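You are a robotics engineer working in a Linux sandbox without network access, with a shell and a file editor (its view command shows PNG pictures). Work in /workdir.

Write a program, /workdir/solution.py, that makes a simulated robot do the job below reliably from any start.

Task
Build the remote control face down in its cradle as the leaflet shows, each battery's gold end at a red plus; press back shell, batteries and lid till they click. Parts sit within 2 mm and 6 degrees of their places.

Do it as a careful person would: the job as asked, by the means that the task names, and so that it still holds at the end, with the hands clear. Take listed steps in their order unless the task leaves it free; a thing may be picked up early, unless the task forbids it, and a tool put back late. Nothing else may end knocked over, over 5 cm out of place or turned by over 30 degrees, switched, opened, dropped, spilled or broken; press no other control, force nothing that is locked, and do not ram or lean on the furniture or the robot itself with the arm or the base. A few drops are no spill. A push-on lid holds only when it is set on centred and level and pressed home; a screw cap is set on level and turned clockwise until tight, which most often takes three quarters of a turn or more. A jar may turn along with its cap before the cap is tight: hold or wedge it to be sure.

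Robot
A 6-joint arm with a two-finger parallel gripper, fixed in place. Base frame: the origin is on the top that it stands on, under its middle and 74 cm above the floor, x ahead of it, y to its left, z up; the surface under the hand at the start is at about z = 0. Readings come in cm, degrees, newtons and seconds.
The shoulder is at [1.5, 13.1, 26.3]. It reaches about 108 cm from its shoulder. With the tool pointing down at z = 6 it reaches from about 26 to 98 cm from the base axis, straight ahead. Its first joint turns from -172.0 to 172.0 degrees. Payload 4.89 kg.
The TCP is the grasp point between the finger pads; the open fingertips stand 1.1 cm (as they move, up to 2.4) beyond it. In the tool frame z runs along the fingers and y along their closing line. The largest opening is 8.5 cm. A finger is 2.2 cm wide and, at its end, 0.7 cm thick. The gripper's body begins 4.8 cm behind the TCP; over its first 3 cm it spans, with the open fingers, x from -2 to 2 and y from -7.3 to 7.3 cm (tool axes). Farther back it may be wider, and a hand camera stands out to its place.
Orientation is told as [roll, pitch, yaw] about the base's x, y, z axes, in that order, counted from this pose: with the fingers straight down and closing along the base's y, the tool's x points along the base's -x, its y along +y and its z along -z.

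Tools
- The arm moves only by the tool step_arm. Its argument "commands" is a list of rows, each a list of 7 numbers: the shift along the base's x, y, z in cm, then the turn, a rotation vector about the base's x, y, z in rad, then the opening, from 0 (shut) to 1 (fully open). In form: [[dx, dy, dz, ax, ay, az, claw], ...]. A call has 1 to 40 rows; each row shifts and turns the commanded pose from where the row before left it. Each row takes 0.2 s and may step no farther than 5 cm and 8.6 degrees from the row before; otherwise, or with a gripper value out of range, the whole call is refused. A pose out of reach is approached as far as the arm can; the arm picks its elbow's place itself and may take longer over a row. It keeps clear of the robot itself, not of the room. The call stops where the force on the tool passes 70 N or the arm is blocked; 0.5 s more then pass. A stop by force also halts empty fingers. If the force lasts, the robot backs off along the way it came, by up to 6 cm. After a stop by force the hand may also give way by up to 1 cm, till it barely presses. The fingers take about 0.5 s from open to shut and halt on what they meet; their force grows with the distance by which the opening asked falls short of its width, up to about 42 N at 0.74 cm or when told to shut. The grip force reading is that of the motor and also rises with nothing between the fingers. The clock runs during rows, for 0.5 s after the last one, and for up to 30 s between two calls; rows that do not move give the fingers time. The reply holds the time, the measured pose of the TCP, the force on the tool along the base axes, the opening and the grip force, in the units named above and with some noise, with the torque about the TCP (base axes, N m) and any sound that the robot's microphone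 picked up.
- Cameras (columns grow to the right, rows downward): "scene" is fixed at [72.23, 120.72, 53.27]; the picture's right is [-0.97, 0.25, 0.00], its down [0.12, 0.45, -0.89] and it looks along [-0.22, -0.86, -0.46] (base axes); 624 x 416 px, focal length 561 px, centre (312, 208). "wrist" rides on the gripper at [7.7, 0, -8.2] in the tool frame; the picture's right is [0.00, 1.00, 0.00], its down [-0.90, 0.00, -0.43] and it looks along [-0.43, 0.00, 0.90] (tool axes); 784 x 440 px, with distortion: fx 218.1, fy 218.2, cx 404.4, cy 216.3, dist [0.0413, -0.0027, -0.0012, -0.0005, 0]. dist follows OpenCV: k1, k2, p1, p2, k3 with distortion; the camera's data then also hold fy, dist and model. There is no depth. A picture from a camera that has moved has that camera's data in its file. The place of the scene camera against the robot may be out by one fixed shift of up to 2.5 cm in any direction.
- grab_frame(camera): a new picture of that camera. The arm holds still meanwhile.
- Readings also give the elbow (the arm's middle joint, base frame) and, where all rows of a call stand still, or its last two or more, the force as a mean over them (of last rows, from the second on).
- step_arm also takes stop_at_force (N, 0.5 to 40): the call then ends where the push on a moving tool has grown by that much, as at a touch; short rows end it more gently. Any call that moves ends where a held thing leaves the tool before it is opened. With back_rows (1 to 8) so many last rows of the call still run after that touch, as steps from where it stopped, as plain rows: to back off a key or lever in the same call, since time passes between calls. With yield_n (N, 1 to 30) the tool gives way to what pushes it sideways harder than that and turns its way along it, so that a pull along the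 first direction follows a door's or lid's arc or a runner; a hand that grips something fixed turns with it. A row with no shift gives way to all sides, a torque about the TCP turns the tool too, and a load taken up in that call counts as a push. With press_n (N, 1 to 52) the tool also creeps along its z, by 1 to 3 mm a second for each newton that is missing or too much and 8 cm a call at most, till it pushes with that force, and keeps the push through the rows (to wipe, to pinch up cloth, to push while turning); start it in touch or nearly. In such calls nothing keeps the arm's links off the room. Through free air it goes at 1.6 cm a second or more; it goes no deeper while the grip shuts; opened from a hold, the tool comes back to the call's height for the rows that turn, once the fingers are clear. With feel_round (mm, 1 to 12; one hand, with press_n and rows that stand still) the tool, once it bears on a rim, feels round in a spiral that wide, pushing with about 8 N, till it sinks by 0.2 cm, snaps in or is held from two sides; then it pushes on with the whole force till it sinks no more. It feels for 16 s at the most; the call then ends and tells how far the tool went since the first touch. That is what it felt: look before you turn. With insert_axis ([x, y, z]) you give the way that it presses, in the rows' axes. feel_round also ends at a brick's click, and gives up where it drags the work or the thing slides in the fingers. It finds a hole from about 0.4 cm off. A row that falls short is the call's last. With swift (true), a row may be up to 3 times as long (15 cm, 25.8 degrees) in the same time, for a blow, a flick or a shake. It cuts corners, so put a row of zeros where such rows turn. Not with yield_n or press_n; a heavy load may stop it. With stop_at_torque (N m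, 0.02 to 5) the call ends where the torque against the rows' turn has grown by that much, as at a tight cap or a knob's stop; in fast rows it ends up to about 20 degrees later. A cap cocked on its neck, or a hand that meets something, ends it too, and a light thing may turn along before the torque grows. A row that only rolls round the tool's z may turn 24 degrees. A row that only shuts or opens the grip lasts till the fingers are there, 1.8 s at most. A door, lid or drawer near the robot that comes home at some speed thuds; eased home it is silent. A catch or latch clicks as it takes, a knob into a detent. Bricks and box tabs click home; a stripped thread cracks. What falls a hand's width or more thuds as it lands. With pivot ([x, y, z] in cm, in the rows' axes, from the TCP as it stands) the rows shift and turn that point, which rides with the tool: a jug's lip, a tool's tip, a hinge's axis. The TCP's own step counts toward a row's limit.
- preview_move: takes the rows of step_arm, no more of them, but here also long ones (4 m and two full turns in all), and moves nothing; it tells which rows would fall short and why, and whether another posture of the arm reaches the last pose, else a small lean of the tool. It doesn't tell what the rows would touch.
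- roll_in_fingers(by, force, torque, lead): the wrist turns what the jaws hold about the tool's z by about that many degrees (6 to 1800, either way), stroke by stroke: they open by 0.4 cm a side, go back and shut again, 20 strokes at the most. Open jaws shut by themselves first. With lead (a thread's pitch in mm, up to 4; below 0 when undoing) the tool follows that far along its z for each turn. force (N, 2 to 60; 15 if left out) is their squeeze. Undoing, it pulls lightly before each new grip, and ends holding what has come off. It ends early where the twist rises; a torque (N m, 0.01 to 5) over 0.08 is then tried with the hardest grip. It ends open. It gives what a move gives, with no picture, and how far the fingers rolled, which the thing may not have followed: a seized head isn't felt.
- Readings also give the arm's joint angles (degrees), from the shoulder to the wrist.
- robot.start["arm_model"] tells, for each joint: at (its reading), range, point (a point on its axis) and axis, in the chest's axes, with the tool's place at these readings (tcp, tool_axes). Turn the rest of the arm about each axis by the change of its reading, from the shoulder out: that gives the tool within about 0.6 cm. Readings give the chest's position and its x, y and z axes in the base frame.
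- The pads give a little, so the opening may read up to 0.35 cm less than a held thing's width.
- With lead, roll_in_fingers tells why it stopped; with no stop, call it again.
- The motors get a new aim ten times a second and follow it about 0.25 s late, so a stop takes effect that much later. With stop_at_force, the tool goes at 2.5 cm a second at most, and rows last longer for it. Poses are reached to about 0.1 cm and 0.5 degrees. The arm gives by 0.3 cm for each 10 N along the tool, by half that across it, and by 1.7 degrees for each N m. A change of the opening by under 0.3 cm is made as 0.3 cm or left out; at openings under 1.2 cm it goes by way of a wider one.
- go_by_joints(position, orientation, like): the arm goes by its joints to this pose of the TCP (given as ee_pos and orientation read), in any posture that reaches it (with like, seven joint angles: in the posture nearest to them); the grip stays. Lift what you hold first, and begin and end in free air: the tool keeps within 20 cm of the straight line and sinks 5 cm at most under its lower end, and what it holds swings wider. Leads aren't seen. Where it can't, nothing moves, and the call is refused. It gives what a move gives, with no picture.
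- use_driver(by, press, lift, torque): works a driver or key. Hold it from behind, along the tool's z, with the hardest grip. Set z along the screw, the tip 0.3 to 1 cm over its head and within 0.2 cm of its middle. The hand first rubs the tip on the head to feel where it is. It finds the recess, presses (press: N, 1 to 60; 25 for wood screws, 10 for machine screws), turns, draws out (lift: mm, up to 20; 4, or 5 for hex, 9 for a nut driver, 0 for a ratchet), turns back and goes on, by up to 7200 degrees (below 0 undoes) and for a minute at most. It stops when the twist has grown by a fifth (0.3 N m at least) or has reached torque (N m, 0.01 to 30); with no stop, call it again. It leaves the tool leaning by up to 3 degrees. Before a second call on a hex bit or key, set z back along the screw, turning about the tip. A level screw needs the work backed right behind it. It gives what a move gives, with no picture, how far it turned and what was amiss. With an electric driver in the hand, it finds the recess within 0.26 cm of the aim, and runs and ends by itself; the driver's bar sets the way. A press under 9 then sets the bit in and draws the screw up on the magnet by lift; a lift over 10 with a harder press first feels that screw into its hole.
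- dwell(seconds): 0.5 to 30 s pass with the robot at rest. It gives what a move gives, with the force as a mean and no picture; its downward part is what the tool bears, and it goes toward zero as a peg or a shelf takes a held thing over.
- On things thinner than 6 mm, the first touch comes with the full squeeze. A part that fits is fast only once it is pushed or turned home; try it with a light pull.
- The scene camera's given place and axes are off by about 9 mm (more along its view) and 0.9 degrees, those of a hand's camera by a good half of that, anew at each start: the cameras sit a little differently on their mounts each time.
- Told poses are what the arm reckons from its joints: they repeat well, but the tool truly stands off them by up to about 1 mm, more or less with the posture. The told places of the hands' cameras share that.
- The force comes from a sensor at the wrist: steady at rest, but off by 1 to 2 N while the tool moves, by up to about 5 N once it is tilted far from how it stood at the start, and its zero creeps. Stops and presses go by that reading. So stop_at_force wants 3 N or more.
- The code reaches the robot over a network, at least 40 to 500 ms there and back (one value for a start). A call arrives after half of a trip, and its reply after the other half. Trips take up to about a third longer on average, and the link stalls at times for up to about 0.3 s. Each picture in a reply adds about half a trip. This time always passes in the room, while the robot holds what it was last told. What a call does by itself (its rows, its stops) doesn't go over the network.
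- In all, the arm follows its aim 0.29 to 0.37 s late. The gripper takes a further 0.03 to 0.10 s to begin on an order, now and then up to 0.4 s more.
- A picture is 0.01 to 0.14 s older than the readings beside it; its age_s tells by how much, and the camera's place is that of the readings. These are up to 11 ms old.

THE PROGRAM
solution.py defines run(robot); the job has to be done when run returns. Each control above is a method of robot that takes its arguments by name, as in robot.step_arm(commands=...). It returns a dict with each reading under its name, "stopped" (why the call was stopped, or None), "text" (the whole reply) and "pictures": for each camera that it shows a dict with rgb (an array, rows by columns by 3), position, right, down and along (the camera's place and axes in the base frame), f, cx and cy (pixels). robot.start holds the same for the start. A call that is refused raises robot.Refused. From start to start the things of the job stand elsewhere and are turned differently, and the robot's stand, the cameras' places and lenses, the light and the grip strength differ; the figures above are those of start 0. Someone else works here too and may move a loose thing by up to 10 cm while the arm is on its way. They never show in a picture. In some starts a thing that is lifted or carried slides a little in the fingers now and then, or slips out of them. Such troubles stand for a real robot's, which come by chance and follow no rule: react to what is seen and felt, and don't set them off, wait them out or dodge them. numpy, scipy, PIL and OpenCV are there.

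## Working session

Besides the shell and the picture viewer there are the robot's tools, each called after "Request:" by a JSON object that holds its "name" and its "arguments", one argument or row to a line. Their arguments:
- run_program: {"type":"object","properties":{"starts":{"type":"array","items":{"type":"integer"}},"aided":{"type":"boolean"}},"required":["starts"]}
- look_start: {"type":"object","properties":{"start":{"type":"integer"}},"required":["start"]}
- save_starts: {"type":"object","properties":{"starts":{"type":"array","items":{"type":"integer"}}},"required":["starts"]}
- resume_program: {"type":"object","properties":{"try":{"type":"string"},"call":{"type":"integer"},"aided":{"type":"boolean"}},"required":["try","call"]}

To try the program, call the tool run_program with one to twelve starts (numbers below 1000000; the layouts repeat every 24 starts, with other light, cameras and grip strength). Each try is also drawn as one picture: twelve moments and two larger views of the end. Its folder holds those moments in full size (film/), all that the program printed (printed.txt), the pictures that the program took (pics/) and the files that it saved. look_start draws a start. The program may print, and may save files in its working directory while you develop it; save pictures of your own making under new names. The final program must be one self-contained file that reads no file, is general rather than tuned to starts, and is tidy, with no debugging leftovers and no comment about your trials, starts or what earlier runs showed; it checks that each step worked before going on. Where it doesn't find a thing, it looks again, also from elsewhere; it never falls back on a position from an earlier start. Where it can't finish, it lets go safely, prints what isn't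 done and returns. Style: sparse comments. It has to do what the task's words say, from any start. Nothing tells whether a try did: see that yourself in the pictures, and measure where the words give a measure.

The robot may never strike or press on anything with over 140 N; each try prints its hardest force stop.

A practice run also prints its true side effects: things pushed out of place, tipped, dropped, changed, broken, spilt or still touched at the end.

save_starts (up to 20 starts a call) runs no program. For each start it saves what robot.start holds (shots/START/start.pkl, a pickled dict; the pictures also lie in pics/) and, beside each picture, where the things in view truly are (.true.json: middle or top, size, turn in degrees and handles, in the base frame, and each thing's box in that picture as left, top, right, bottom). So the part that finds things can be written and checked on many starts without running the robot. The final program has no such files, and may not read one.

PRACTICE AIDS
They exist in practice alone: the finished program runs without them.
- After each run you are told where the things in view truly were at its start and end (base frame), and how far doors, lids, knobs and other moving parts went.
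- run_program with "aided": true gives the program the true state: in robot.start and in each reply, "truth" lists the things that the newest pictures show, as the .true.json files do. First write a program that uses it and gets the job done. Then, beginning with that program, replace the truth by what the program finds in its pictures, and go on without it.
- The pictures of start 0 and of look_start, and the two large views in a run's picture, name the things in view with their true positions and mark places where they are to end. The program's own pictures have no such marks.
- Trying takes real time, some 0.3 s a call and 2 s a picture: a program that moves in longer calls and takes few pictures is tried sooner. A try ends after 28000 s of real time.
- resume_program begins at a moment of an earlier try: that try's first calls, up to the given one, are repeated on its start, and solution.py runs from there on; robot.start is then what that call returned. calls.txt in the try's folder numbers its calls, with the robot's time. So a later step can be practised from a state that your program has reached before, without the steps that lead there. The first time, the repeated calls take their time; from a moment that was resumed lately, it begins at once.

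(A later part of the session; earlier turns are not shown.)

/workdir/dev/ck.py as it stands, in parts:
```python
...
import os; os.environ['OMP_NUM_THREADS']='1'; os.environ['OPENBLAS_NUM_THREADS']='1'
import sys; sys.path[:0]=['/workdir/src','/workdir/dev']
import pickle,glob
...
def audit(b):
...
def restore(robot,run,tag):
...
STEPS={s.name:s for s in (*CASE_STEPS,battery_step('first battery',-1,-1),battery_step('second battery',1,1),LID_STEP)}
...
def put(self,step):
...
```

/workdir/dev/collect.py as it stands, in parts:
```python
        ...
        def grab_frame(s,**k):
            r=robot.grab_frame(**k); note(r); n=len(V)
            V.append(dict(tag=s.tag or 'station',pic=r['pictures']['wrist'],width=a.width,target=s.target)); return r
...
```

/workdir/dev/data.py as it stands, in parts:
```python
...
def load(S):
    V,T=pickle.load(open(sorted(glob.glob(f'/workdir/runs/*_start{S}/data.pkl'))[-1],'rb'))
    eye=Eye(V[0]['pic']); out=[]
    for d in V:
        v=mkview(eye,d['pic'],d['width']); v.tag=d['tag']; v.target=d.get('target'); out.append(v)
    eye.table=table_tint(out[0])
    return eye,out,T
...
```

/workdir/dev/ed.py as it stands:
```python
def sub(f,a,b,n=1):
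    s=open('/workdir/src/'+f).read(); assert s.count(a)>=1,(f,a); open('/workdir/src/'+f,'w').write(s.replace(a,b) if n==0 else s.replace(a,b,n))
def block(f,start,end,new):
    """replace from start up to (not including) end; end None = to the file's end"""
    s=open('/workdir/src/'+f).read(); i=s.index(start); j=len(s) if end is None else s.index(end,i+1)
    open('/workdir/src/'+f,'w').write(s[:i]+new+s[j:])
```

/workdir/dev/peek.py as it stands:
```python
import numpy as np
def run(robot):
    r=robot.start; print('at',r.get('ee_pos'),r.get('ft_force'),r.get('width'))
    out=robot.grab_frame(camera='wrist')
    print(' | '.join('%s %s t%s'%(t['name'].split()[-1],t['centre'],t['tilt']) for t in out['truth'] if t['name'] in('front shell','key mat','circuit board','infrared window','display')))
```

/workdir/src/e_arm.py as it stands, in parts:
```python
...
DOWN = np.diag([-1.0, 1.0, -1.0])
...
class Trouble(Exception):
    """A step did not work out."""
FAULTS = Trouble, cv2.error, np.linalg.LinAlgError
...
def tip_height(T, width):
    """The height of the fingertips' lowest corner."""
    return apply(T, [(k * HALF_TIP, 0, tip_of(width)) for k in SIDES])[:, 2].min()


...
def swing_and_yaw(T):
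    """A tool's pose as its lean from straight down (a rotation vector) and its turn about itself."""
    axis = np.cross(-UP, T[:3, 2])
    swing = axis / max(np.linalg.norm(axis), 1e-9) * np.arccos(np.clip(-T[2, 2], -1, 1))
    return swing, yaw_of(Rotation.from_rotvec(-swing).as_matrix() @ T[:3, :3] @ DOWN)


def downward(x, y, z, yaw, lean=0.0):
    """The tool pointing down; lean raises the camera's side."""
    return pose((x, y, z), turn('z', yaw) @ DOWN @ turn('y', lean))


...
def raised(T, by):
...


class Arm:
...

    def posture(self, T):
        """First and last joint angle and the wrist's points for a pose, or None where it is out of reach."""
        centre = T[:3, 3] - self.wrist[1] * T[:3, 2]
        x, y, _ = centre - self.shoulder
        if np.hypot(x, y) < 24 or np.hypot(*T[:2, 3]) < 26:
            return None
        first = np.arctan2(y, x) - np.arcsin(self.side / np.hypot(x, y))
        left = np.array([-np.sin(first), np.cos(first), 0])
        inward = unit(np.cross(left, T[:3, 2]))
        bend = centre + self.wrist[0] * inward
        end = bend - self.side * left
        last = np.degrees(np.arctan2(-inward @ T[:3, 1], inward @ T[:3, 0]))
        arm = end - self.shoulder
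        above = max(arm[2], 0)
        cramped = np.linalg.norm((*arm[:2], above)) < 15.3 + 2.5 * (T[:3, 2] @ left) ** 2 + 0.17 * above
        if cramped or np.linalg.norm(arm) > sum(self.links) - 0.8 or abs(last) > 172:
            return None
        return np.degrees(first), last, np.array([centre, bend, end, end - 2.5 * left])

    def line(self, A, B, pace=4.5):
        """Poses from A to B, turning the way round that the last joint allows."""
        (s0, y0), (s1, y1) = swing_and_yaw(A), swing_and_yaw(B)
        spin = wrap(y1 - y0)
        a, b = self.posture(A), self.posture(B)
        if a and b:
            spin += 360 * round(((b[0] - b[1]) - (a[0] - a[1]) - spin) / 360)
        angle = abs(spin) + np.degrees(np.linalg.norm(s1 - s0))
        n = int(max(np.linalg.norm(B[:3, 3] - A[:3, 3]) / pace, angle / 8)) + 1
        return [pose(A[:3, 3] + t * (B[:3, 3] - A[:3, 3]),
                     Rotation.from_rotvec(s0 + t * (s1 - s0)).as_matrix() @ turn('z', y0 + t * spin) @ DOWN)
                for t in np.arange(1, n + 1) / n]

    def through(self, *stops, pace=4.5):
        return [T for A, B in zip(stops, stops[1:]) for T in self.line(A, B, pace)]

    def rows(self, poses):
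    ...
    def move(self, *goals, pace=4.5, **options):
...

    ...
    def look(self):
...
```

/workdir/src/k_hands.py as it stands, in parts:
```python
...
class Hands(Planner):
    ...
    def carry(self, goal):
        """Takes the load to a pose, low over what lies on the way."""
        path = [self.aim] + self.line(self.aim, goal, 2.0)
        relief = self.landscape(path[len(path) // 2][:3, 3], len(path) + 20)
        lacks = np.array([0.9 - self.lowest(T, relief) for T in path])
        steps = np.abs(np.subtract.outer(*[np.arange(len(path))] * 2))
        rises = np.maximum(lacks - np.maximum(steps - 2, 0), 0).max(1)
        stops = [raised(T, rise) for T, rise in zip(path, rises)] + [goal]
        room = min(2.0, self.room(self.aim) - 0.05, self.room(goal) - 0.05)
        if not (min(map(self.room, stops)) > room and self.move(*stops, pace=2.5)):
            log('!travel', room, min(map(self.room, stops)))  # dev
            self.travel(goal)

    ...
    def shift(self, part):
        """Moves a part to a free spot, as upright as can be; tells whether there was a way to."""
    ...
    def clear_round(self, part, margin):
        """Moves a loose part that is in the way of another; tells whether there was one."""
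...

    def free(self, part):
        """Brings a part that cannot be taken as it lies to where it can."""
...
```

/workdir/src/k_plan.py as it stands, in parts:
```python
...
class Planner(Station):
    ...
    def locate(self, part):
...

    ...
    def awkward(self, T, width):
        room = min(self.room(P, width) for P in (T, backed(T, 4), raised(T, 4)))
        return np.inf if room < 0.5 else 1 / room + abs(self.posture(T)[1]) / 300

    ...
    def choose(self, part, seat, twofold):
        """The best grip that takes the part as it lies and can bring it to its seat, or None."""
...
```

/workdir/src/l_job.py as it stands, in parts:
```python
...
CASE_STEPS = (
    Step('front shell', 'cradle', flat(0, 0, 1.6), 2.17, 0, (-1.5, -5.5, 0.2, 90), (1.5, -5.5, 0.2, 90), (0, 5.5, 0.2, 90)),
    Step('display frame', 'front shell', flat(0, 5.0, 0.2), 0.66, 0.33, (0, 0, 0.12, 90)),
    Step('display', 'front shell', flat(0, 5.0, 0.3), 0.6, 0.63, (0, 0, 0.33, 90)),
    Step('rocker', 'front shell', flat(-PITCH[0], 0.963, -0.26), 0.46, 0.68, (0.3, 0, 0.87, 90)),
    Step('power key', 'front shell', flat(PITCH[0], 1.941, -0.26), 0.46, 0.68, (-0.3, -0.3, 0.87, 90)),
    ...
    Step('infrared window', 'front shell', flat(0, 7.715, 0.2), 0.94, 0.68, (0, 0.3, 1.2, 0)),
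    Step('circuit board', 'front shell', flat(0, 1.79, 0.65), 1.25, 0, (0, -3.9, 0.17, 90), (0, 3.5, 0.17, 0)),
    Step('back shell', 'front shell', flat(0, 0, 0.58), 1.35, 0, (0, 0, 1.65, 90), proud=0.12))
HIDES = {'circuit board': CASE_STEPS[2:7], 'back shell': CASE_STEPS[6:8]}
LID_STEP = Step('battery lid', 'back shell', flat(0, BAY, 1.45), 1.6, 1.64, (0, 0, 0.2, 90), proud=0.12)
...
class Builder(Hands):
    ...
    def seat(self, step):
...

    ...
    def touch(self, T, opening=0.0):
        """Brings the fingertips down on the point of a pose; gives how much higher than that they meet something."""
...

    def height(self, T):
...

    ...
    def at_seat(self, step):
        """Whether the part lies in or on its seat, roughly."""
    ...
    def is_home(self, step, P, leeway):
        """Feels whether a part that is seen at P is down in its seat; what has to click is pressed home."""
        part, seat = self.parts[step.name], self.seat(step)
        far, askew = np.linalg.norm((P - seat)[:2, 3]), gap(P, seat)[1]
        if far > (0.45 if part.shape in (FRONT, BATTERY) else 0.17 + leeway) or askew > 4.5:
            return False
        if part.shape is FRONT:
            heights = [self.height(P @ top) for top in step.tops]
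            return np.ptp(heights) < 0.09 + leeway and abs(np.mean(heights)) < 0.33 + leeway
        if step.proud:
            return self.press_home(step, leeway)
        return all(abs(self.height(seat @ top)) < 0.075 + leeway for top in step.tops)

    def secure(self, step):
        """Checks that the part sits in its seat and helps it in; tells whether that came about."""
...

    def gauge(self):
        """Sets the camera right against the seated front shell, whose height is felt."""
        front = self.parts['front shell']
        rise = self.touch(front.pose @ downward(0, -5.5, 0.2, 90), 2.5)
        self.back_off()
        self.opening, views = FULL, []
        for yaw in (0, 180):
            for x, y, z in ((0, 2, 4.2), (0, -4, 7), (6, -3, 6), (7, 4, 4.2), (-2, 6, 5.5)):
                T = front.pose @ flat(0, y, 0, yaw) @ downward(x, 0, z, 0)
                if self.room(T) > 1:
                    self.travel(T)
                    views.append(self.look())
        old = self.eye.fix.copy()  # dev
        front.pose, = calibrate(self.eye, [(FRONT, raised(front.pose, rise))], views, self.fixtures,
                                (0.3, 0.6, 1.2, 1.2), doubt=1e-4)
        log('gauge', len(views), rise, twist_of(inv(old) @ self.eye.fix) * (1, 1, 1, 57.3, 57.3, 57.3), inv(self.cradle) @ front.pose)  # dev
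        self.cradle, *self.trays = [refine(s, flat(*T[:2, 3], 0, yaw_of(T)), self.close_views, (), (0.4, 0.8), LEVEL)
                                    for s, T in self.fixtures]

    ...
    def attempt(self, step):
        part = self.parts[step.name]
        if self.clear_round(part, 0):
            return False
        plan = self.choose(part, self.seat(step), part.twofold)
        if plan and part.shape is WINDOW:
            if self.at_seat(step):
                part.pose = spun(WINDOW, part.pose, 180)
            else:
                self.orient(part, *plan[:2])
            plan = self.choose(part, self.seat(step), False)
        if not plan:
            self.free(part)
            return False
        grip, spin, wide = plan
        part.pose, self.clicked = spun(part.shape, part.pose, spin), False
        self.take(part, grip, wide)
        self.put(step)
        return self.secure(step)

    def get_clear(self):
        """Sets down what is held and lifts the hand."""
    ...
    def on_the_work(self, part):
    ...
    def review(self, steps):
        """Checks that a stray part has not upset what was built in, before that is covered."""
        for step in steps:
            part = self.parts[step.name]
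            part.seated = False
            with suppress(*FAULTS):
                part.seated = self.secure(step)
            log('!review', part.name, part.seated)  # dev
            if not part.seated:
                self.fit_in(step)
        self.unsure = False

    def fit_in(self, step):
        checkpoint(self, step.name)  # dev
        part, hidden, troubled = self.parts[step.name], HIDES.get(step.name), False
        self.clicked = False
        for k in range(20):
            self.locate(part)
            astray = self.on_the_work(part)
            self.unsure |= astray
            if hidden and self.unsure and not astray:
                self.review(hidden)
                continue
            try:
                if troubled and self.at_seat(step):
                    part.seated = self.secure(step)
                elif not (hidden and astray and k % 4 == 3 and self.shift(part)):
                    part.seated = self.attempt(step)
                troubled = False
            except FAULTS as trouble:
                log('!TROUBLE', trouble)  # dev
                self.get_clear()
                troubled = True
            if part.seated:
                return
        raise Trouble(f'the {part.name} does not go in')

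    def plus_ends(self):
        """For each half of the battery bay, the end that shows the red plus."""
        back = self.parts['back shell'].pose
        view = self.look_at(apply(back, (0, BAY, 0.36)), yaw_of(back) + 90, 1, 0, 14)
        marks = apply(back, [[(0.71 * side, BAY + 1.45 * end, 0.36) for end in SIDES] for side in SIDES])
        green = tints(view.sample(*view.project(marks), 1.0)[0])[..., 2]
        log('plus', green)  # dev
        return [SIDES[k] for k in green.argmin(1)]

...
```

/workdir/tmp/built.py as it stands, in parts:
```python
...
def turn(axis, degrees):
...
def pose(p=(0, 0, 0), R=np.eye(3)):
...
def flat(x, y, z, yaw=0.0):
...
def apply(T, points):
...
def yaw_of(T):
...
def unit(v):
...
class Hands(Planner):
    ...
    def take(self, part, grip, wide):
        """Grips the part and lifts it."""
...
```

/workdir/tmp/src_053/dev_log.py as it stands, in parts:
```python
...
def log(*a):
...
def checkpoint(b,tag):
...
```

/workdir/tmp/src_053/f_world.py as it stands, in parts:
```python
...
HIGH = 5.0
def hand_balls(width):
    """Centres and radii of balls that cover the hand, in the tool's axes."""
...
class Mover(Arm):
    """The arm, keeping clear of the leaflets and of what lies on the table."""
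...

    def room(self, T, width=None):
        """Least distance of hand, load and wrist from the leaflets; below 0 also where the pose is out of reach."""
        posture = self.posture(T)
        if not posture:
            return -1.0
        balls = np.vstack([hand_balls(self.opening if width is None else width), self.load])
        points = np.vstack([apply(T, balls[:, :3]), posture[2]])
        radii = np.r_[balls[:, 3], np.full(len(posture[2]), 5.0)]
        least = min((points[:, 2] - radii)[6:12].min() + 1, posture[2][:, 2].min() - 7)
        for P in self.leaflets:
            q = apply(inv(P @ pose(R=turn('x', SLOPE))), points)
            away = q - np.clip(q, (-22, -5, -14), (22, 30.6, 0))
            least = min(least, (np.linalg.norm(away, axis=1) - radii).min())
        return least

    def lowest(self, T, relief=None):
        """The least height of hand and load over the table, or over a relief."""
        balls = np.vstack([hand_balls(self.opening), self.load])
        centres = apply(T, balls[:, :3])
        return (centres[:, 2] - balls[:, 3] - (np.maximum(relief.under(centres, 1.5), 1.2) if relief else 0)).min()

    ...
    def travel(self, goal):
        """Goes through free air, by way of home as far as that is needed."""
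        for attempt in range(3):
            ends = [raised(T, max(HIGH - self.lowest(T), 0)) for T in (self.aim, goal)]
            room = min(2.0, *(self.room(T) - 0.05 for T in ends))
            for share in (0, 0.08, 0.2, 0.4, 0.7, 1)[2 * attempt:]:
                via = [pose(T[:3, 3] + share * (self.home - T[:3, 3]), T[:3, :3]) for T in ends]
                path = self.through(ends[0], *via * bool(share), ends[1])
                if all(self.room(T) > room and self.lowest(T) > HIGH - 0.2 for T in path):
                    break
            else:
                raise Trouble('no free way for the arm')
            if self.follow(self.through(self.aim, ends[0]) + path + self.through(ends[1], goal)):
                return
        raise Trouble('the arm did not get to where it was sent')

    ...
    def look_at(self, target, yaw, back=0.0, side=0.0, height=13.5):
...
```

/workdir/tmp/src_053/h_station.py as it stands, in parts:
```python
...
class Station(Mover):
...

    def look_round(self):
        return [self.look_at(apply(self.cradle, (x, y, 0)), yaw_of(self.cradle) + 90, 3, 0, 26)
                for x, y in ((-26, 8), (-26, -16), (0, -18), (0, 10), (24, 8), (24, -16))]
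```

Request:
{"name": "resume_program", "arguments": {
  "try": "053_start89",
  "call": 432,
  "aided": true
}}

```text
start 89: the program ran to its end; ended at 775 s after 1 calls; force stops 0; side effects: rc pcb is still touched; picture: runs/054_start89/film.png
truly, at the start (base frame, cm): front shell middle [80.9, 57.8, 0.6], turned 114.0 degrees; display frame middle [78.9, 38.3, 1.7], turned -134.0 degrees; display middle [73.3, 43.3, 1.7], turned -129.0 degrees; key mat middle [43.0, 36.3, 0.4], turned 17.0 degrees; temperature rocker middle [57.0, 46.0, 0.4], turned 68.0 degrees; power key middle [72.9, 34.3, 1.2], turned 137.0 degrees; infrared window middle [69.4, 21.1, 0.6], turned 98.0 degrees; circuit board middle [51.5, 13.3, 2.1], turned -128.0 degrees; back shell middle [85.8, 47.3, 0.8], turned -119.0 degrees; black battery middle [41.8, 26.5, 0.5], turned 157.0 degrees; black battery middle [34.4, 33.1, 0.5], turned -101.0 degrees; battery lid middle [47.7, 3.5, 1.7], turned -126.0 degrees; parts board middle [46.0, 10.9, 0.8], turned -126.0 degrees; clogged filter middle [32.8, 1.8, 0.8], turned -45.0 degrees
truly, at the end (base frame, cm): front shell middle [59.4, 27.0, 2.2], turned -135.0 degrees; key mat middle [59.2, 27.2, 1.6], turned -135.0 degrees; temperature rocker middle [61.3, 27.5, 1.8], turned 44.0 degrees; power key middle [59.5, 24.3, 1.8], turned 45.0 degrees; infrared window middle [64.8, 21.5, 2.4], turned -135.0 degrees; circuit board middle [60.7, 25.7, 2.7], turned -135.0 degrees; back shell middle [85.8, 47.3, 0.8], turned -119.0 degrees; black battery middle [41.8, 26.5, 0.5], turned 157.0 degrees; black battery middle [34.4, 33.1, 0.5], turned -101.0 degrees; battery lid middle [47.7, 3.5, 1.7], turned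 -126.0 degrees; parts board middle [71.4, 38.0, 0.8], turned -131.0 degrees; parts board middle [46.0, 10.9, 0.8], turned -126.0 degrees; remote control leaflet middle [75.2, 7.6, 13.3], turned -135.0 degrees; clogged filter middle [32.8, 1.8, 0.8], turned -45.0 degrees
at [60.34, 26.0, 5.11] [-0.5, -1.0, 2.1] 1.21
shell [59.4, 26.9, 2.2] t0 | display [62.9, 23.4, 2.1] t0 | mat [59.4, 26.9, 1.8] t0 | window [64.8, 21.5, 2.4] t0 | board [60.7, 25.7, 2.7] t0
```

Request:
{"name": "resume_program", "arguments": {
  "try": "053_start89",
  "call": 443,
  "aided": true
}}

```text
start 89: the program ran to its end; ended at 788 s after 1 calls; force stops 0; side effects: none; picture: runs/055_start89/film.png
truly, at the start (base frame, cm): front shell middle [80.9, 57.8, 0.6], turned 114.0 degrees; display frame middle [78.9, 38.3, 1.7], turned -134.0 degrees; display middle [73.3, 43.3, 1.7], turned -129.0 degrees; key mat middle [43.0, 36.3, 0.4], turned 17.0 degrees; temperature rocker middle [57.0, 46.0, 0.4], turned 68.0 degrees; power key middle [72.9, 34.3, 1.2], turned 137.0 degrees; infrared window middle [69.4, 21.1, 0.6], turned 98.0 degrees; circuit board middle [51.5, 13.3, 2.1], turned -128.0 degrees; back shell middle [85.8, 47.3, 0.8], turned -119.0 degrees; black battery middle [41.8, 26.5, 0.5], turned 157.0 degrees; black battery middle [34.4, 33.1, 0.5], turned -101.0 degrees; battery lid middle [47.7, 3.5, 1.7], turned -126.0 degrees; parts board middle [46.0, 10.9, 0.8], turned -126.0 degrees; clogged filter middle [32.8, 1.8, 0.8], turned -45.0 degrees
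truly, at the end (base frame, cm): front shell middle [59.3, 27.0, 2.3], turned -135.0 degrees; key mat middle [59.1, 27.2, 1.6], turned -135.0 degrees; temperature rocker middle [61.3, 27.5, 1.9], turned 45.0 degrees; power key middle [59.5, 24.3, 1.9], turned 45.0 degrees; infrared window middle [64.8, 21.5, 2.6], turned -135.0 degrees; circuit board middle [60.5, 25.7, 2.9], turned -136.0 degrees; back shell middle [85.8, 47.3, 0.8], turned -119.0 degrees; black battery middle [41.8, 26.5, 0.5], turned 157.0 degrees; black battery middle [34.4, 33.1, 0.5], turned -101.0 degrees; battery lid middle [47.7, 3.5, 1.7], turned -126.0 degrees; remote control leaflet middle [75.2, 7.6, 13.3], turned -135.0 degrees; parts board middle [71.4, 38.0, 0.8], turned -131.0 degrees; parts board middle [46.0, 10.9, 0.8], turned -126.0 degrees; clogged filter middle [32.8, 1.8, 0.8], turned -45.0 degrees
at [65.6, 20.7, 8.43] [0.0, -0.9, -0.5] 8.52
shell [59.3, 27.0, 2.3] t1 | display [62.9, 23.4, 2.2] t1 | mat [59.1, 27.2, 1.6] t1 | window [64.8, 21.5, 2.6] t1 | board [60.5, 25.7, 2.9] t1
```

```bash
cd /workdir; cat > solution.py <<'E'
import numpy as np
def run(robot):
    def peek(r):
        out=robot.grab_frame(camera='wrist')
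        print(r['ee_pos'][2],r['ft_force'],' | '.join('%s %s t%s'%(t['name'].split()[-1][:3],t['centre'],t['tilt']) for t in out['truth'] if t['name'] in('front shell','key mat','circuit board','infrared window')))
    r=robot.start; peek(r)
    for k in range(14):
        r=robot.step_arm(commands=[[0,0,-.1 if k>3 else -.15,0,0,0,0]]*1+[[0]*7]*2)
        if k>3: peek(r)
        if r['ft_force'][2]>7: break
E
```

```text
(no output)
```

Request:
{"name": "resume_program", "arguments": {
  "try": "053_start94",
  "call": 445,
  "aided": true
}}

```text
start 94: the program ran to its end; ended at 749 s after 17 calls; force stops 0; side effects: rc pcb is still touched; picture: runs/056_start94/film.png
truly, at the start (base frame, cm): front shell middle [88.6, 45.2, 2.2], turned 41.0 degrees; display frame middle [79.1, 26.6, 1.7], turned -132.0 degrees; display middle [73.2, 31.3, 1.7], turned -127.0 degrees; key mat middle [45.9, 33.5, 0.4], turned -3.0 degrees; temperature rocker middle [61.6, 53.4, 0.4], turned 71.0 degrees; power key middle [61.1, 6.6, 0.4], turned -46.0 degrees; infrared window middle [41.8, -7.1, 1.4], turned -67.0 degrees; circuit board middle [52.7, 2.0, 2.1], turned -137.0 degrees; back shell middle [90.9, 37.9, 0.8], turned -1.0 degrees; black battery middle [44.3, -0.9, 1.5], turned -135.0 degrees; black battery middle [25.9, 13.2, 0.5], turned 61.0 degrees; battery lid middle [47.6, -7.2, 1.7], turned -135.0 degrees; parts board middle [71.5, 26.0, 0.8], turned -129.0 degrees; parts board middle [47.0, 0.4, 0.8], turned -135.0 degrees
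truly, at the end (base frame, cm): front shell middle [55.8, 16.3, 2.2], turned -135.0 degrees; key mat middle [55.8, 16.3, 1.8], turned -135.0 degrees; temperature rocker middle [57.7, 16.9, 1.8], turned 44.0 degrees; infrared window middle [61.3, 10.9, 2.4], turned -135.0 degrees; circuit board middle [57.1, 15.1, 2.7], turned -135.0 degrees; back shell middle [90.9, 37.9, 0.8], turned -1.0 degrees; black battery middle [44.3, -0.9, 1.5], turned -135.0 degrees; black battery middle [25.9, 13.2, 0.5], turned 61.0 degrees; battery lid middle [47.6, -7.2, 1.7], turned -135.0 degrees; parts board middle [47.0, 0.4, 0.8], turned -135.0 degrees; parts board middle [71.5, 26.0, 0.8], turned -129.0 degrees; remote control leaflet middle [75.6, -1.9, 13.3], turned -134.0 degrees; clogged filter middle [29.3, -8.8, 0.8], turned -45.0 degrees
5.69 [-0.4, 0.6, 1.4] she [55.8, 16.3, 2.2] t0 | mat [55.8, 16.3, 1.8] t0 | win [61.3, 10.9, 2.4] t0 | boa [57.1, 15.1, 2.7] t0
4.97 [-0.3, 0.0, 0.8] she [55.8, 16.3, 2.2] t0 | mat [55.8, 16.3, 1.8] t0 | win [61.3, 10.9, 2.4] t0 | boa [57.1, 15.1, 2.7] t0
4.87 [0.2, -0.2, 0.8] she [55.8, 16.3, 2.2] t0 | mat [55.8, 16.3, 1.8] t0 | win [61.3, 10.9, 2.4] t0 | boa [57.1, 15.1, 2.7] t0
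4.8 [-0.4, 0.0, 0.7] she [55.8, 16.3, 2.2] t0 | mat [55.8, 16.3, 1.8] t0 | win [61.3, 10.9, 2.4] t0 | boa [57.1, 15.1, 2.7] t0
4.78 [-0.3, 0.2, 3.4] she [55.8, 16.3, 2.2] t0 | mat [55.8, 16.3, 1.8] t0 | win [61.3, 10.9, 2.4] t0 | boa [57.1, 15.1, 2.7] t0
4.78 [-1.0, 0.0, 6.0] she [55.8, 16.3, 2.2] t0 | mat [55.8, 16.3, 1.8] t0 | win [61.3, 10.9, 2.4] t0 | boa [57.1, 15.1, 2.7] t0
4.77 [-1.8, -0.1, 9.1] she [55.8, 16.3, 2.2] t0 | mat [55.8, 16.3, 1.8] t0 | win [61.3, 10.9, 2.4] t0 | boa [57.1, 15.1, 2.7] t0
```

```bash
cd /workdir; cp dev/peek.py solution.py; ls runs/053_start94 | grep -v "snap\|pin\|ck_"; head -c 600 runs/053_start94/calls.txt
```

```text
calls.txt
film
film.png
log.txt
pics
printed.txt
solution.py
texts.txt
1 1.7 s step_arm
2 5.0 s step_arm
3 5.1 s grab_frame
4 9.1 s step_arm
5 9.2 s grab_frame
6 13.2 s step_arm
7 13.3 s grab_frame
8 17.2 s step_arm
9 17.3 s grab_frame
10 19.6 s step_arm
11 19.7 s grab_frame
12 27.3 s step_arm
13 27.3 s grab_frame
14 29.7 s step_arm
15 29.8 s grab_frame
16 35.1 s step_arm
17 35.2 s grab_frame
18 37.7 s step_arm
19 37.8 s grab_frame
20 40.3 s step_arm
21 40.4 s grab_frame
22 43.1 s step_arm
23 43.2 s grab_frame
24 45.8 s step_arm
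25 45.8 s grab_frame
26 48.4 s step_arm
27 48.5 s grab_frame
28 82.8 s step_arm
29 82.9 s grab_frame
30 85.8 s step_arm
31 85.9 s grab_f
```

Request:
{"name": "resume_program", "arguments": {
  "try": "053_start94",
  "call": 446,
  "aided": true
}}

```text
start 94: the program ran to its end; ended at 738 s after 1 calls; force stops 0; side effects: rc pcb is still touched; picture: runs/057_start94/film.png
truly, at the start (base frame, cm): front shell middle [88.6, 45.2, 2.2], turned 41.0 degrees; display frame middle [79.1, 26.6, 1.7], turned -132.0 degrees; display middle [73.2, 31.3, 1.7], turned -127.0 degrees; key mat middle [45.9, 33.5, 0.4], turned -3.0 degrees; temperature rocker middle [61.6, 53.4, 0.4], turned 71.0 degrees; power key middle [61.1, 6.6, 0.4], turned -46.0 degrees; infrared window middle [41.8, -7.1, 1.4], turned -67.0 degrees; circuit board middle [52.7, 2.0, 2.1], turned -137.0 degrees; back shell middle [90.9, 37.9, 0.8], turned -1.0 degrees; black battery middle [44.3, -0.9, 1.5], turned -135.0 degrees; black battery middle [25.9, 13.2, 0.5], turned 61.0 degrees; battery lid middle [47.6, -7.2, 1.7], turned -135.0 degrees; parts board middle [71.5, 26.0, 0.8], turned -129.0 degrees; parts board middle [47.0, 0.4, 0.8], turned -135.0 degrees
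truly, at the end (base frame, cm): front shell middle [55.8, 16.3, 2.2], turned -135.0 degrees; key mat middle [55.8, 16.3, 1.8], turned -135.0 degrees; infrared window middle [62.1, 10.2, 2.6], turned -160.0 degrees; circuit board middle [57.2, 15.2, 2.8], turned -133.0 degrees; back shell middle [90.9, 37.9, 0.8], turned -1.0 degrees; black battery middle [44.3, -0.9, 1.5], turned -135.0 degrees; black battery middle [25.9, 13.2, 0.5], turned 61.0 degrees; battery lid middle [47.6, -7.2, 1.7], turned -135.0 degrees; parts board middle [47.0, 0.4, 0.8], turned -135.0 degrees; parts board middle [71.5, 26.0, 0.8], turned -129.0 degrees; remote control leaflet middle [75.6, -1.9, 13.3], turned -134.0 degrees; clogged filter middle [29.3, -8.8, 0.8], turned -45.0 degrees
at [54.33, 17.75, 4.86] [0.3, 0.9, 0.2] 0.0
shell [55.8, 16.3, 2.2] t0 | mat [55.8, 16.3, 1.8] t0 | window [62.0, 10.3, 2.6] t100 | board [57.2, 15.2, 2.8] t1
```

```bash
cd /workdir; cat > solution.py <<'E'
import sys; sys.path[:0]=['/workdir/src','/workdir/dev']
from ck import *
NAMES=('front shell','key mat','circuit board','infrared window','display','temperature rocker','power key')
def run(robot):
    b=restore(robot,'053_start94','circuit_board'); rng=np.random.default_rng(1)
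    def state():
        b.look(); return {t['name']:np.r_[t['centre'],t['tilt']/10,t['yaw']/20] for t in b.robot.truth if t['name'] in NAMES}
    def series(tag,T,n):
        hs=[]; ref=None
        for k in range(n):
            h=b.touch(T@flat(*rng.uniform(-.04,.04,2),rng.uniform(0,.1))); hs.append(tip_height(b.tool,0)-T[2,3]); f=b.reply['ft_force'][2]
            b.move(raised(b.aim,2),pace=1.5); b.aim=b.tool
            if k%10==0 or k==n-1 or abs(hs[-1]-np.median(hs))>.06:
                s=state(); ref=ref or s
                odd={m:s[m]-ref[m] for m in s if m in ref and np.abs(s[m]-ref[m]).max()>.15}
                if odd or abs(hs[-1]-np.median(hs))>.06: log('!odd',tag,k,hs[-1],f,list(odd.items())); ref=s
        log('RES',tag,np.percentile(hs,(0,10,50,90,100)))
    for n,c in (('key mat',50),('rocker',30),('power key',30)):
        series(n,b.seat(STEPS[n])@STEPS[n].tops[0],c)
    step=STEPS['circuit board']; part=b.parts[step.name]; b.locate(part); g,s,w=b.choose(part,b.seat(step),False); b.take(part,g,w); b.put(step)
    series('far',b.seat(step)@step.tops[1],40)
    series('posts',b.seat(step)@downward(0,-5.04,.17,0),50)
    series('old',b.seat(step)@step.tops[0],60)
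    b.get_clear()
E
```

```text
(no output)
```

Request:
{"name": "resume_program", "arguments": {
  "try": "053_start94",
  "call": 402,
  "aided": true
}}

```text
start 94: the program ran to its end; ended at 2530 s after 1113 calls; force stops 0; side effects: none; picture: runs/058_start94/film.png
truly, at the start (base frame, cm): front shell middle [88.6, 45.2, 2.2], turned 41.0 degrees; display frame middle [79.1, 26.6, 1.7], turned -132.0 degrees; display middle [73.2, 31.3, 1.7], turned -127.0 degrees; key mat middle [45.9, 33.5, 0.4], turned -3.0 degrees; temperature rocker middle [61.6, 53.4, 0.4], turned 71.0 degrees; power key middle [61.1, 6.6, 0.4], turned -46.0 degrees; infrared window middle [41.8, -7.1, 1.4], turned -67.0 degrees; circuit board middle [52.7, 2.0, 2.1], turned -137.0 degrees; back shell middle [90.9, 37.9, 0.8], turned -1.0 degrees; black battery middle [44.3, -0.9, 1.5], turned -135.0 degrees; black battery middle [25.9, 13.2, 0.5], turned 61.0 degrees; battery lid middle [47.6, -7.2, 1.7], turned -135.0 degrees; parts board middle [71.5, 26.0, 0.8], turned -129.0 degrees; parts board middle [47.0, 0.4, 0.8], turned -135.0 degrees
truly, at the end (base frame, cm): front shell middle [55.9, 16.3, 2.2], turned -135.0 degrees; key mat middle [55.9, 16.3, 1.8], turned -135.0 degrees; power key middle [56.0, 13.7, 1.8], turned 45.0 degrees; infrared window middle [61.3, 10.9, 2.4], turned -134.0 degrees; circuit board middle [57.2, 15.1, 2.7], turned -134.0 degrees; back shell middle [90.9, 37.9, 0.8], turned -1.0 degrees; black battery middle [44.3, -0.9, 1.5], turned -135.0 degrees; black battery middle [25.9, 13.2, 0.5], turned 61.0 degrees; battery lid middle [47.6, -7.2, 1.7], turned -135.0 degrees; parts board middle [47.0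, 0.4, 0.8], turned -135.0 degrees; parts board middle [71.5, 26.0, 0.8], turned -129.0 degrees; remote control leaflet middle [75.6, -1.9, 13.3], turned -134.0 degrees; clogged filter middle [29.3, -8.8, 0.8], turned -45.0 degrees
```

```bash
cd /workdir; dev/L | grep -v "^touch" | cut -c1-220
```

```text
RES key mat [-.02 -.01 .00 .02 .03]
RES rocker [-.02 -.01 .00 .02 .04]
RES power key [-.02 -.01 .01 .02 .02]
inspect circuit board .84 (52.69 1.93 1.53 y-136.8 t0.6) # 1
take circuit board .70 (52.68 1.93 1.54 y-136.8 t0.0) .02 .00
at grip [-.01 .05 -.01] None
gripped 1.20 1.18 18.80 [-.30 .10 1.50]
hold .41 [.00 .00 .26] [-.01 -.01 .00] 1.20 18.80 # 2 # 3
put (-.03 .04 .03 y0.0 t0.5) [-.60 -.30 4.60]
RES far [-.03 -.02 .00 .01 .02]
RES posts [-.03 -.01 .00 .02 .03]
RES old [-.03 -.02 .00 .01 .03]
```

```bash
cd /workdir; ls runs | tail -3; grep -h "at its end" runs/053_start88/texts.txt runs/053_start94/texts.txt | cut -c1-170; dev/L 053_start92 | head -3 | cut -c1-100; python3 - <<'E'
import json,glob
for f in sorted(glob.glob('/workdir/runs/053_start92/pics/*wrist.json'))[-4:]:
    d=json.load(open(f)); print(f[-18:],{k:d[k] for k in ('position','along','right')})
E
```

```text
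056_start94
057_start94
058_start94
374 step_arm out of reach, approached as far as the arm can: row 24 (row 24: joint 6 at its end (1 is at the shoulder); short by 0.3 cm and 7.0 degrees) ['out of reach, a
375 step_arm out of reach, approached as far as the arm can: row 2 (row 2: joint 6 at its end (1 is at the shoulder); short by 3.2 cm and 1.0 degrees) ['out of reach, app
376 step_arm out of reach, approached as far as the arm can: row 2 (row 2: joint 6 at its end (1 is at the shoulder); short by 3.1 cm and 1.0 degrees) ['out of reach, app
32 step_arm out of reach, approached as far as the arm can: row 22 (row 22: joint 6 at its end (1 is at the shoulder); short by 0.3 cm and 3.0 degrees) ['out of reach, ap
33 step_arm out of reach, approached as far as the arm can: row 5 (row 5: joint 6 at its end (1 is at the shoulder); short by 0.3 cm and 4.0 degrees) ['out of reach, appr
stock [[filter .62] [circuit b .89] [battery l .91] [front she .59] [back shel .70] [display .93] [d
== checkpoint front_shell call 27
inspect front shell .35 (81.90 45.88 .74 y35.8 t2.1) # 1
ics/035_wrist.json {'position': [21.89, 23.42, 25.91], 'along': [0.2744, -0.2748, -0.9215], 'right': [0.7105, 0.7038, 0.0018]}
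ics/038_wrist.json {'position': [80.1, 50.02, 15.35], 'along': [0.3042, -0.3112, -0.9003], 'right': [0.7112, 0.703, -0.0028]}
ics/040_wrist.json {'position': [79.32, 58.5, 15.36], 'along': [-0.1416, -0.5267, -0.8382], 'right': [0.9667, -0.2561, -0.0024]}
ics/044_wrist.json {'position': [88.01, 57.65, 15.25], 'along': [-0.2514, 0.0004, -0.9679], 'right': [-0.0033, -1.0, 0.0004]}
```

```bash
cd /workdir; export OMP_NUM_THREADS=1 OPENBLAS_NUM_THREADS=1; grep -n "posture(\|\.room(" src/*.py dev/ck.py dev/t_plan.py | cut -c1-150; PYTHONPATH=dev python3 - <<'E'
from ed import *
block('e_arm.py','    def posture(self, T):','    def through(','''    def posture(self, T):
        """For a pose: the last joint's angle, the wrist's points, and by how much it lies within reach."""
        centre = T[:3, 3] - self.wrist[1] * T[:3, 2]
        x, y, _ = centre - self.shoulder
        first = np.arctan2(y, x) - np.arcsin(self.side / max(np.hypot(x, y), abs(self.side)))
        left = np.array([-np.sin(first), np.cos(first), 0])
        inward = unit(np.cross(left, T[:3, 2]))
        bend = centre + self.wrist[0] * inward
        end = bend - self.side * left
        last = np.degrees(np.arctan2(-inward @ T[:3, 1], inward @ T[:3, 0]))
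        arm = end - self.shoulder
        above = max(arm[2], 0)
        within = min(np.hypot(x, y) - 24, np.hypot(*T[:2, 3]) - 26, (171 - abs(last)) / 5,
                     np.linalg.norm((*arm[:2], above)) - 15.3 - 2.5 * (T[:3, 2] @ left) ** 2 - 0.17 * above,
                     sum(self.links) - 0.8 - np.linalg.norm(arm))
        return last, np.array([centre, bend, end, end - 2.5 * left]), within

    def line(self, A, B, pace=4.5):
        """Poses from A to B, over which the last joint turns evenly."""
        swings, lasts = [swing_and_yaw(T)[0] for T in (A, B)], [self.posture(T)[0] for T in (A, B)]

        def at(t):
            T = pose(A[:3, 3] + t * (B - A)[:3, 3], Rotation.from_rotvec(np.dot((1 - t, t), swings)).as_matrix() @ DOWN)
            return T @ flat(0, 0, 0, np.dot((1 - t, t), lasts) - self.posture(T)[0])

        n = int(max(np.linalg.norm((B - A)[:3, 3]) / pace, np.ptp(lasts) / 20)) + 1
        for _ in range(3):
            poses = [at(t) for t in np.arange(1, n) / n] + [B]
            step = max(gap(P, Q)[1] for P, Q in zip([A] + poses, poses))
            if step < 8.4:
                break
            n = min(int(n * step / 8) + 1, n + 60)
        return poses

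''')
block('f_world.py','    def room(self, T, width=None):','    def lowest(','''    def margins(self, T, width=None):
        """The least distance of hand, load and wrist from leaflets and table, and how far the pose is within reach."""
        _, wrist, within = self.posture(T)
        balls = np.vstack([hand_balls(self.opening if width is None else width), self.load])
        points, radii = np.vstack([apply(T, balls[:, :3]), wrist]), np.r_[balls[:, 3], np.full(len(wrist), 5.0)]
        least = min((points[:, 2] - radii)[6:12].min() + 1, wrist[:, 2].min() - 7)
        for P in self.leaflets:
            q = apply(inv(P @ pose(R=turn('x', SLOPE))), points)
            away = q - np.clip(q, (-22, -5, -14), (22, 30.6, 0))
            least = min(least, (np.linalg.norm(away, axis=1) - radii).min())
        return np.array([least, within])

    def room(self, T, width=None):
        least, within = self.margins(T, width)
        return least if within > 0 else -1.0

    def passable(self, path, *ends):
        """Whether a path is free, or at least no tighter than its ends."""
        need = np.min([(2.0, 0.0), *(self.margins(T) - 0.05 for T in ends)], 0)
        return all((self.margins(T) > need).all() for T in path)

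''')
sub('f_world.py','''            room = min(2.0, *(self.room(T) - 0.05 for T in ends))
''','')
sub('f_world.py','''if all(self.room(T) > room and self.lowest(T) > HIGH - 0.2 for T in path):''','''if self.passable(path, *ends) and min(map(self.lowest, path)) > HIGH - 0.2:''')
sub('k_hands.py','''        room = min(2.0, self.room(self.aim) - 0.05, self.room(goal) - 0.05)
        if not (min(map(self.room, stops)) > room and self.move(*stops, pace=2.5)):
            log('!travel', room, min(map(self.room, stops)))  # dev
''','''        if not (self.passable(stops, self.aim, goal) and self.move(*stops, pace=2.5)):
            log('!travel', min(map(self.room, stops)))  # dev
''')
sub('k_plan.py','abs(self.posture(T)[1]) / 300','abs(self.posture(T)[0]) / 300')
block('h_station.py','    def look_round(self):',None,'''    def look_round(self):
        views = []
        for x, y in ((-26, 8), (-26, -16), (0, -18), (0, 10), (24, 8), (24, -16)):
            with suppress(Trouble):
                views.append(self.look_at(apply(self.cradle, (x, y, 0)), yaw_of(self.cradle) + 90, 3, 0, 26))
        return views
''')
sub('l_job.py','''flat(0, 1.79, 0.65), 1.25, 0, (0, -3.9, 0.17, 90), (0, 3.5, 0.17, 0)),''','''flat(0, 1.79, 0.65), 1.25, 1.19, (0, -5.0, 0.17, 0), (0, 3.5, 0.17, 0)),''')
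sub('l_job.py','''HIDES = {'circuit board': CASE_STEPS[2:7], 'back shell': CASE_STEPS[6:8]}''','''WINDOW_STEP = CASE_STEPS[6]
HIDES = {'circuit board': CASE_STEPS[2:7], 'back shell': CASE_STEPS[7:8]}''')
sub('l_job.py','''    def gauge(self):''','''    def confirm(self, step):
        """Marks the part as built in if it is; the board counts only if it has not pushed the window out."""
        part = self.parts[step.name]
        part.seated = False
        part.seated = self.secure(step) and (part.shape is not BOARD or self.confirm(WINDOW_STEP))
        return part.seated

    def gauge(self):''')
sub('l_job.py','''        if self.clear_round(part, 0):
            return False''','''        if self.clear_round(part, 0):
            return''')
sub('l_job.py','''            self.free(part)
            return False''','''            self.free(part)
            return''')
sub('l_job.py','''        self.put(step)
        return self.secure(step)''','''        self.put(step)
        self.confirm(step)''')
block('l_job.py','        for step in steps:\n            part = self.parts[step.name]\n            part.seated = False','    def plus_ends','''        for step in steps:
            with suppress(*FAULTS):
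                self.confirm(step)
            log('!review', step.name, self.parts[step.name].seated)  # dev
            if not self.parts[step.name].seated:
                self.fit_in(step)
        self.unsure = False

    def fit_in(self, step):
        checkpoint(self, step.name)  # dev
        part, hidden, troubled = self.parts[step.name], HIDES.get(step.name, ()), False
        self.clicked = False
        for k in range(20):
            self.locate(part)
            astray = self.on_the_work(part)
            self.unsure |= astray
            if hidden and self.unsure and not astray:
                self.review(hidden)
                continue
            in_the_way = astray and any(k % 4 == 3 or not self.parts[s.name].seated for s in hidden)
            try:
                if troubled and self.at_seat(step):
                    self.confirm(step)
                elif not (in_the_way and self.shift(part)):
                    self.attempt(step)
                troubled = False
            except FAULTS as trouble:
                log('!TROUBLE', trouble)  # dev
                self.get_clear()
                troubled = True
            if part.seated:
                return
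        raise Trouble(f'the {part.name} does not go in')

''')
E
cat > tmp/t_line.py <<'E'
import sys; sys.path[:0]=['/workdir/src','/workdir/dev']
import pickle,time
from l_job import *
class R: start=pickle.load(open('/workdir/shots/0/start.pkl','rb'))
a=Mover(R()); rng=np.random.default_rng(0); t=time.time(); worst=0; bad=0; ns=[]
def rnd():
    while True:
        T=downward(rng.uniform(15,95),rng.uniform(-20,60),rng.uniform(5,30),rng.uniform(-180,180),rng.uniform(-45,45))
        if a.room(T)>0: return T
for k in range(400):
    A,B=rnd(),rnd(); P=a.line(A,B); L=np.array([a.posture(T)[0] for T in [A]+P]); ns.append(len(P))
    s=max(gap(p,q)[1] for p,q in zip([A]+P,P)); worst=max(worst,s); bad+=np.abs(np.diff(L,2)).max(initial=0)>1e-6
print(worst,bad,np.mean(ns),max(ns),(time.time()-t)/400, a.posture(a.tool)[0])
A=downward(60,20,10,30); print(max(gap(A,pose(A[:3,3],T[:3,:3]))[1] for T in a.line(A,pose((10,5,0))@A,.3)))
E
python3 tmp/t_line.py
```

```text
src/e_arm.py:87:    def posture(self, T):
src/e_arm.py:110:        a, b = self.posture(A), self.posture(B)
src/f_world.py:50:        posture = self.posture(T)
src/f_world.py:79:            room = min(2.0, *(self.room(T) - 0.05 for T in ends))
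src/f_world.py:83:                if all(self.room(T) > room and self.lowest(T) > HIGH - 0.2 for T in path):
src/f_world.py:102:                    if abs(x) < 0.8 * z and T[2, 2] < -0.7 and self.room(T) > 2 \
src/k_hands.py:34:        room = min(2.0, self.room(self.aim) - 0.05, self.room(goal) - 0.05)
src/k_hands.py:85:        stops = [T for T in stops if self.room(T) > 0.5] or [over]
src/k_plan.py:141:        room = min(self.room(P, width) for P in (T, backed(T, 4), raised(T, 4)))
src/k_plan.py:142:        return np.inf if room < 0.5 else 1 / room + abs(self.posture(T)[1]) / 300
src/l_job.py:163:                if self.room(T) > 1:
8.323518603299108 0 18.33 43 0.005235322117805481 18.902971600606065
0.14387942973294482
```

```bash
cd /workdir; cat > solution.py <<'E'
import sys; sys.path[:0]=['/workdir/src','/workdir/dev']
from ck import *
def run(robot):
    b=restore(robot,'053_start94','back_shell'); b.unsure=True
    b.fit_in(STEPS['back shell']); audit(b); b.get_clear()
E
```

```text
(no output)
```

Request:
{"name": "resume_program", "arguments": {
  "try": "053_start94",
  "call": 472,
  "aided": true
}}

```text
start 94: the program ran to its end; ended at 1580 s after 452 calls; force stops 0; side effects: none; picture: runs/059_start94/film.png
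truly, at the start (base frame, cm): front shell middle [88.6, 45.2, 2.2], turned 41.0 degrees; display frame middle [79.1, 26.6, 1.7], turned -132.0 degrees; display middle [73.2, 31.3, 1.7], turned -127.0 degrees; key mat middle [45.9, 33.5, 0.4], turned -3.0 degrees; temperature rocker middle [61.6, 53.4, 0.4], turned 71.0 degrees; power key middle [61.1, 6.6, 0.4], turned -46.0 degrees; infrared window middle [41.8, -7.1, 1.4], turned -67.0 degrees; circuit board middle [52.7, 2.0, 2.1], turned -137.0 degrees; back shell middle [90.9, 37.9, 0.8], turned -1.0 degrees; black battery middle [44.3, -0.9, 1.5], turned -135.0 degrees; black battery middle [25.9, 13.2, 0.5], turned 61.0 degrees; battery lid middle [47.6, -7.2, 1.7], turned -135.0 degrees; parts board middle [71.5, 26.0, 0.8], turned -129.0 degrees; parts board middle [47.0, 0.4, 0.8], turned -135.0 degrees
truly, at the end (base frame, cm): front shell middle [55.8, 16.3, 2.2], turned -135.0 degrees; back shell middle [55.8, 16.3, 3.0], turned -135.0 degrees; black battery middle [44.3, -0.9, 1.5], turned -135.0 degrees; black battery middle [25.9, 13.2, 0.5], turned 61.0 degrees; battery lid middle [47.6, -7.2, 1.7], turned -135.0 degrees; parts board middle [47.0, 0.4, 0.8], turned -135.0 degrees; parts board middle [71.5, 26.0, 0.8], turned -129.0 degrees; remote control leaflet middle [75.6, -1.9, 13.3], turned -134.0 degrees; clogged filter middle [29.3, -8.8, 0.8], turned -45.0 degrees
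```

```bash
cd /workdir; dev/L | grep -v "^at grip\|^hold\|^ground" | cut -c1-130 | tr '\n' ';' | cut -c1-4500
```

```text
== checkpoint back_shell call 472;inspect back shell .82 (90.95 37.85 .02 y-1.1 t0.1) # 1;sighted .77 (-.08 -.03 .00 y-.3 t0.0) # 2;touch .01;touch -.02;sighted .33 (-.15 .03 .00 y-.5 t0.0) # 3;touch -.56;inspect infrared window .12 (61.77 11.29 2.18 y-137.9 t16.5) # 4;touch -.45;!coax (-.15 .03 .00 y-.5 t0.0) -.65;sighted .25 (-.11 -.10 .00 y1.7 t0.0) # 5;touch -.49;inspect infrared window .06 (61.41 11.17 2.20 y-136.0 t28.5) # 6;touch -.51;!coax (-.11 -.10 .00 y1.7 t0.0) -.63;sighted .19 (-.15 -.20 .00 y6.0 t0.0) # 7;inspect infrared window .05 (61.71 11.70 2.20 y40.1 t6.6) # 8;touch -.48;!coax (-.15 -.20 .00 y6.0 t0.0) -.64;sighted .27 (.21 -.15 .00 y-1.8 t0.0) # 9;inspect infrared window -.15 (61.02 12.07 1.90 y40.4 t37.8) # 10;!review circuit board False;== checkpoint circuit_board call 563;inspect circuit board .77 (56.97 15.03 2.22 y-134.4 t2.7) # 11;shift .38 [(56.82 15.35 5.13 y85.4 t177.3) (44.89 40.74 2.95 y0.0 t180.0) (45.18 41.00 .05 y-47.8 t0.0)];take circuit board .63 (56.94 15.03 2.26 y-134.6 t4.1) .06 1.62;gripped 1.20 1.18 18.40 [-.10 .70 .80];inspect circuit board .81 (45.32 41.09 -.03 y-47.5 t0.3) # 12;sighted .74 (.09 -.09 .00 y-.4 t0.0) # 13;touch .01;!review display True;sighted .57 (.00 -.06 .00 y0.1 t0.0) # 14;touch .01;!review rocker True;sighted .62 (.07 -.05 .00 y-.7 t0.0) # 15;touch .02;!review power key True;sighted .53 (.02 -.07 .00 y-.5 t0.0) # 16;touch .01;!review key mat True;sighted .25 (-.02 -.15 .00 y-.9 t0.0) # 17;touch -.47;inspect infrared window -.03 (61.39 10.69 .62 y44.3 t11.4) # 18;touch -.55;!coax (-.02 -.15 .00 y-.9 t0.0) -.60;sighted .31 (-.15 -.07 .00 y1.7 t0.0) # 19;touch -.59;inspect infrared window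 -.01 (60.70 11.40 1.49 y44.6 t93.6) # 20;touch -.59;!coax (-.15 -.07 .00 y1.7 t0.0) -.60;sighted .34 (-.06 -.10 .00 y1.6 t0.0) # 21;touch -.54;inspect infrared window -.16 (60.75 10.60 .71 y34.8 t32.7) # 22;touch -.49;!coax (-.06 -.10 .00 y1.6 t0.0) -.62;sighted .33 (.00 -.11 .00 y0.9 t0.0) # 23;touch -.48;inspect infrared window .07 (61.58 12.22 1.98 y42.5 t123.8) # 24;!review infrared window False;== checkpoint infrared_window call 719;inspect infrared window -.07 (61.50 11.11 1.05 y42.2 t18.7) # 25;!near .64 (65.32 5.97 -.30 y-157.5 t30.0);inspect infrared window .79 (65.63 5.66 .30 y-148.8 t89.7) # 26;inspect infrared window .80 (65.62 5.66 .31 y-149.2 t88.7) # 27;shift 4.38 [(64.69 7.21 2.55 y-59.0 t150.0) (57.39 35.64 2.48 y31.8 t135.0) (55.94 34.74 .16 y-58.3 t13.7)];take infrared window .61 (65.62 5.66 .30 y-149.2 t88.8) .00 .12;gripped 2.20 2.19 16.90 [-.30 -.60 .90];inspect infrared window .70 (55.92 34.87 .02 y-56.8 t1.6) # 28;outward (55.92 34.87 .01 y-56.7 t1.7) .06;take infrared window .75 (55.91 34.84 .02 y-56.9 t0.0) .02 .07;gripped .80 .78 23.90 [-.20 -.30 1.70];put (-.01 .03 .05 y-.0 t0.1) [-.50 .10 3.90];sighted .62 (-.06 .01 .00 y0.9 t0.0) # 31;touch -.01;inspect circuit board .81 (45.33 41.10 -.05 y-47.5 t0.5) # 32;take circuit board .66 (45.31 41.06 -.06 y-47.5 t0.0) .05 .10;gripped 1.20 1.18 17.50 [.00 .20 1.20];put (.02 .00 .15 y0.0 t0.4) [.00 -.40 .50];sighted .75 (-.03 -.01 .00 y-.1 t0.0) # 35;touch .01;touch -.02;sighted .65 (-.04 .00 .00 y0.4 t0.0) # 36;touch .01;inspect back shell .83 (90.96 37.88 .00 y-1.1 t0.1) # 37;take back shell .79 (90.96 37.86 .00 y-1.1 t0.0) .02 .03;gripped 5.48 5.48 16.90 [.60 .10 2.40];!stuck .26;[-.06 -.13 -.17] stopped in row 2: it sank and bears agai # 39;put (.07 .07 .18 y-.8 t0.4) [-1.00 2.00 1.90];sighted .77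 (.07 .04 .00 y-.1 t0.0) # 40;touch .13;press 15 -.06;heard snap;press 30 -.22;touch -.01;AUDIT frame 0 -.1 z2.0 y0 t0 | display 0 -.1 z2.1 y0 t0 | rocker 0 0 z1.8 y-180 t0 | key 0 0 z1.8 y-180 t0 | mat 0 0 z1.8 y0 t0 | ;
```

```bash
cd /workdir; export OMP_NUM_THREADS=1 OPENBLAS_NUM_THREADS=1; PYTHONPATH=dev python3 - <<'E'
from ed import *
sub('l_job.py','''        return all(abs(self.height(seat @ top)) < 0.075 + leeway for top in step.tops)
''','''        heights = [self.height(seat @ top) for top in step.tops]
        if min(heights) < -0.3:
            raise Trouble(f'the {part.name} is not in its seat')
        return np.abs(heights).max() < 0.075 + leeway
''')
sub('l_job.py','''            in_the_way = astray and any(k % 4 == 3 or not self.parts[s.name].seated for s in hidden)
            try:
                if troubled and self.at_seat(step):
                    self.confirm(step)
                elif not (in_the_way and self.shift(part)):
                    self.attempt(step)
''','''            in_the_way = astray and not self.clicked and any(k % 4 == 3 or not self.parts[s.name].seated for s in hidden)
            try:
                if not (in_the_way and self.shift(part)):
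                    (self.confirm if troubled and self.at_seat(step) else self.attempt)(step)
''')
E
dev/R
```

```text
(no output)
```

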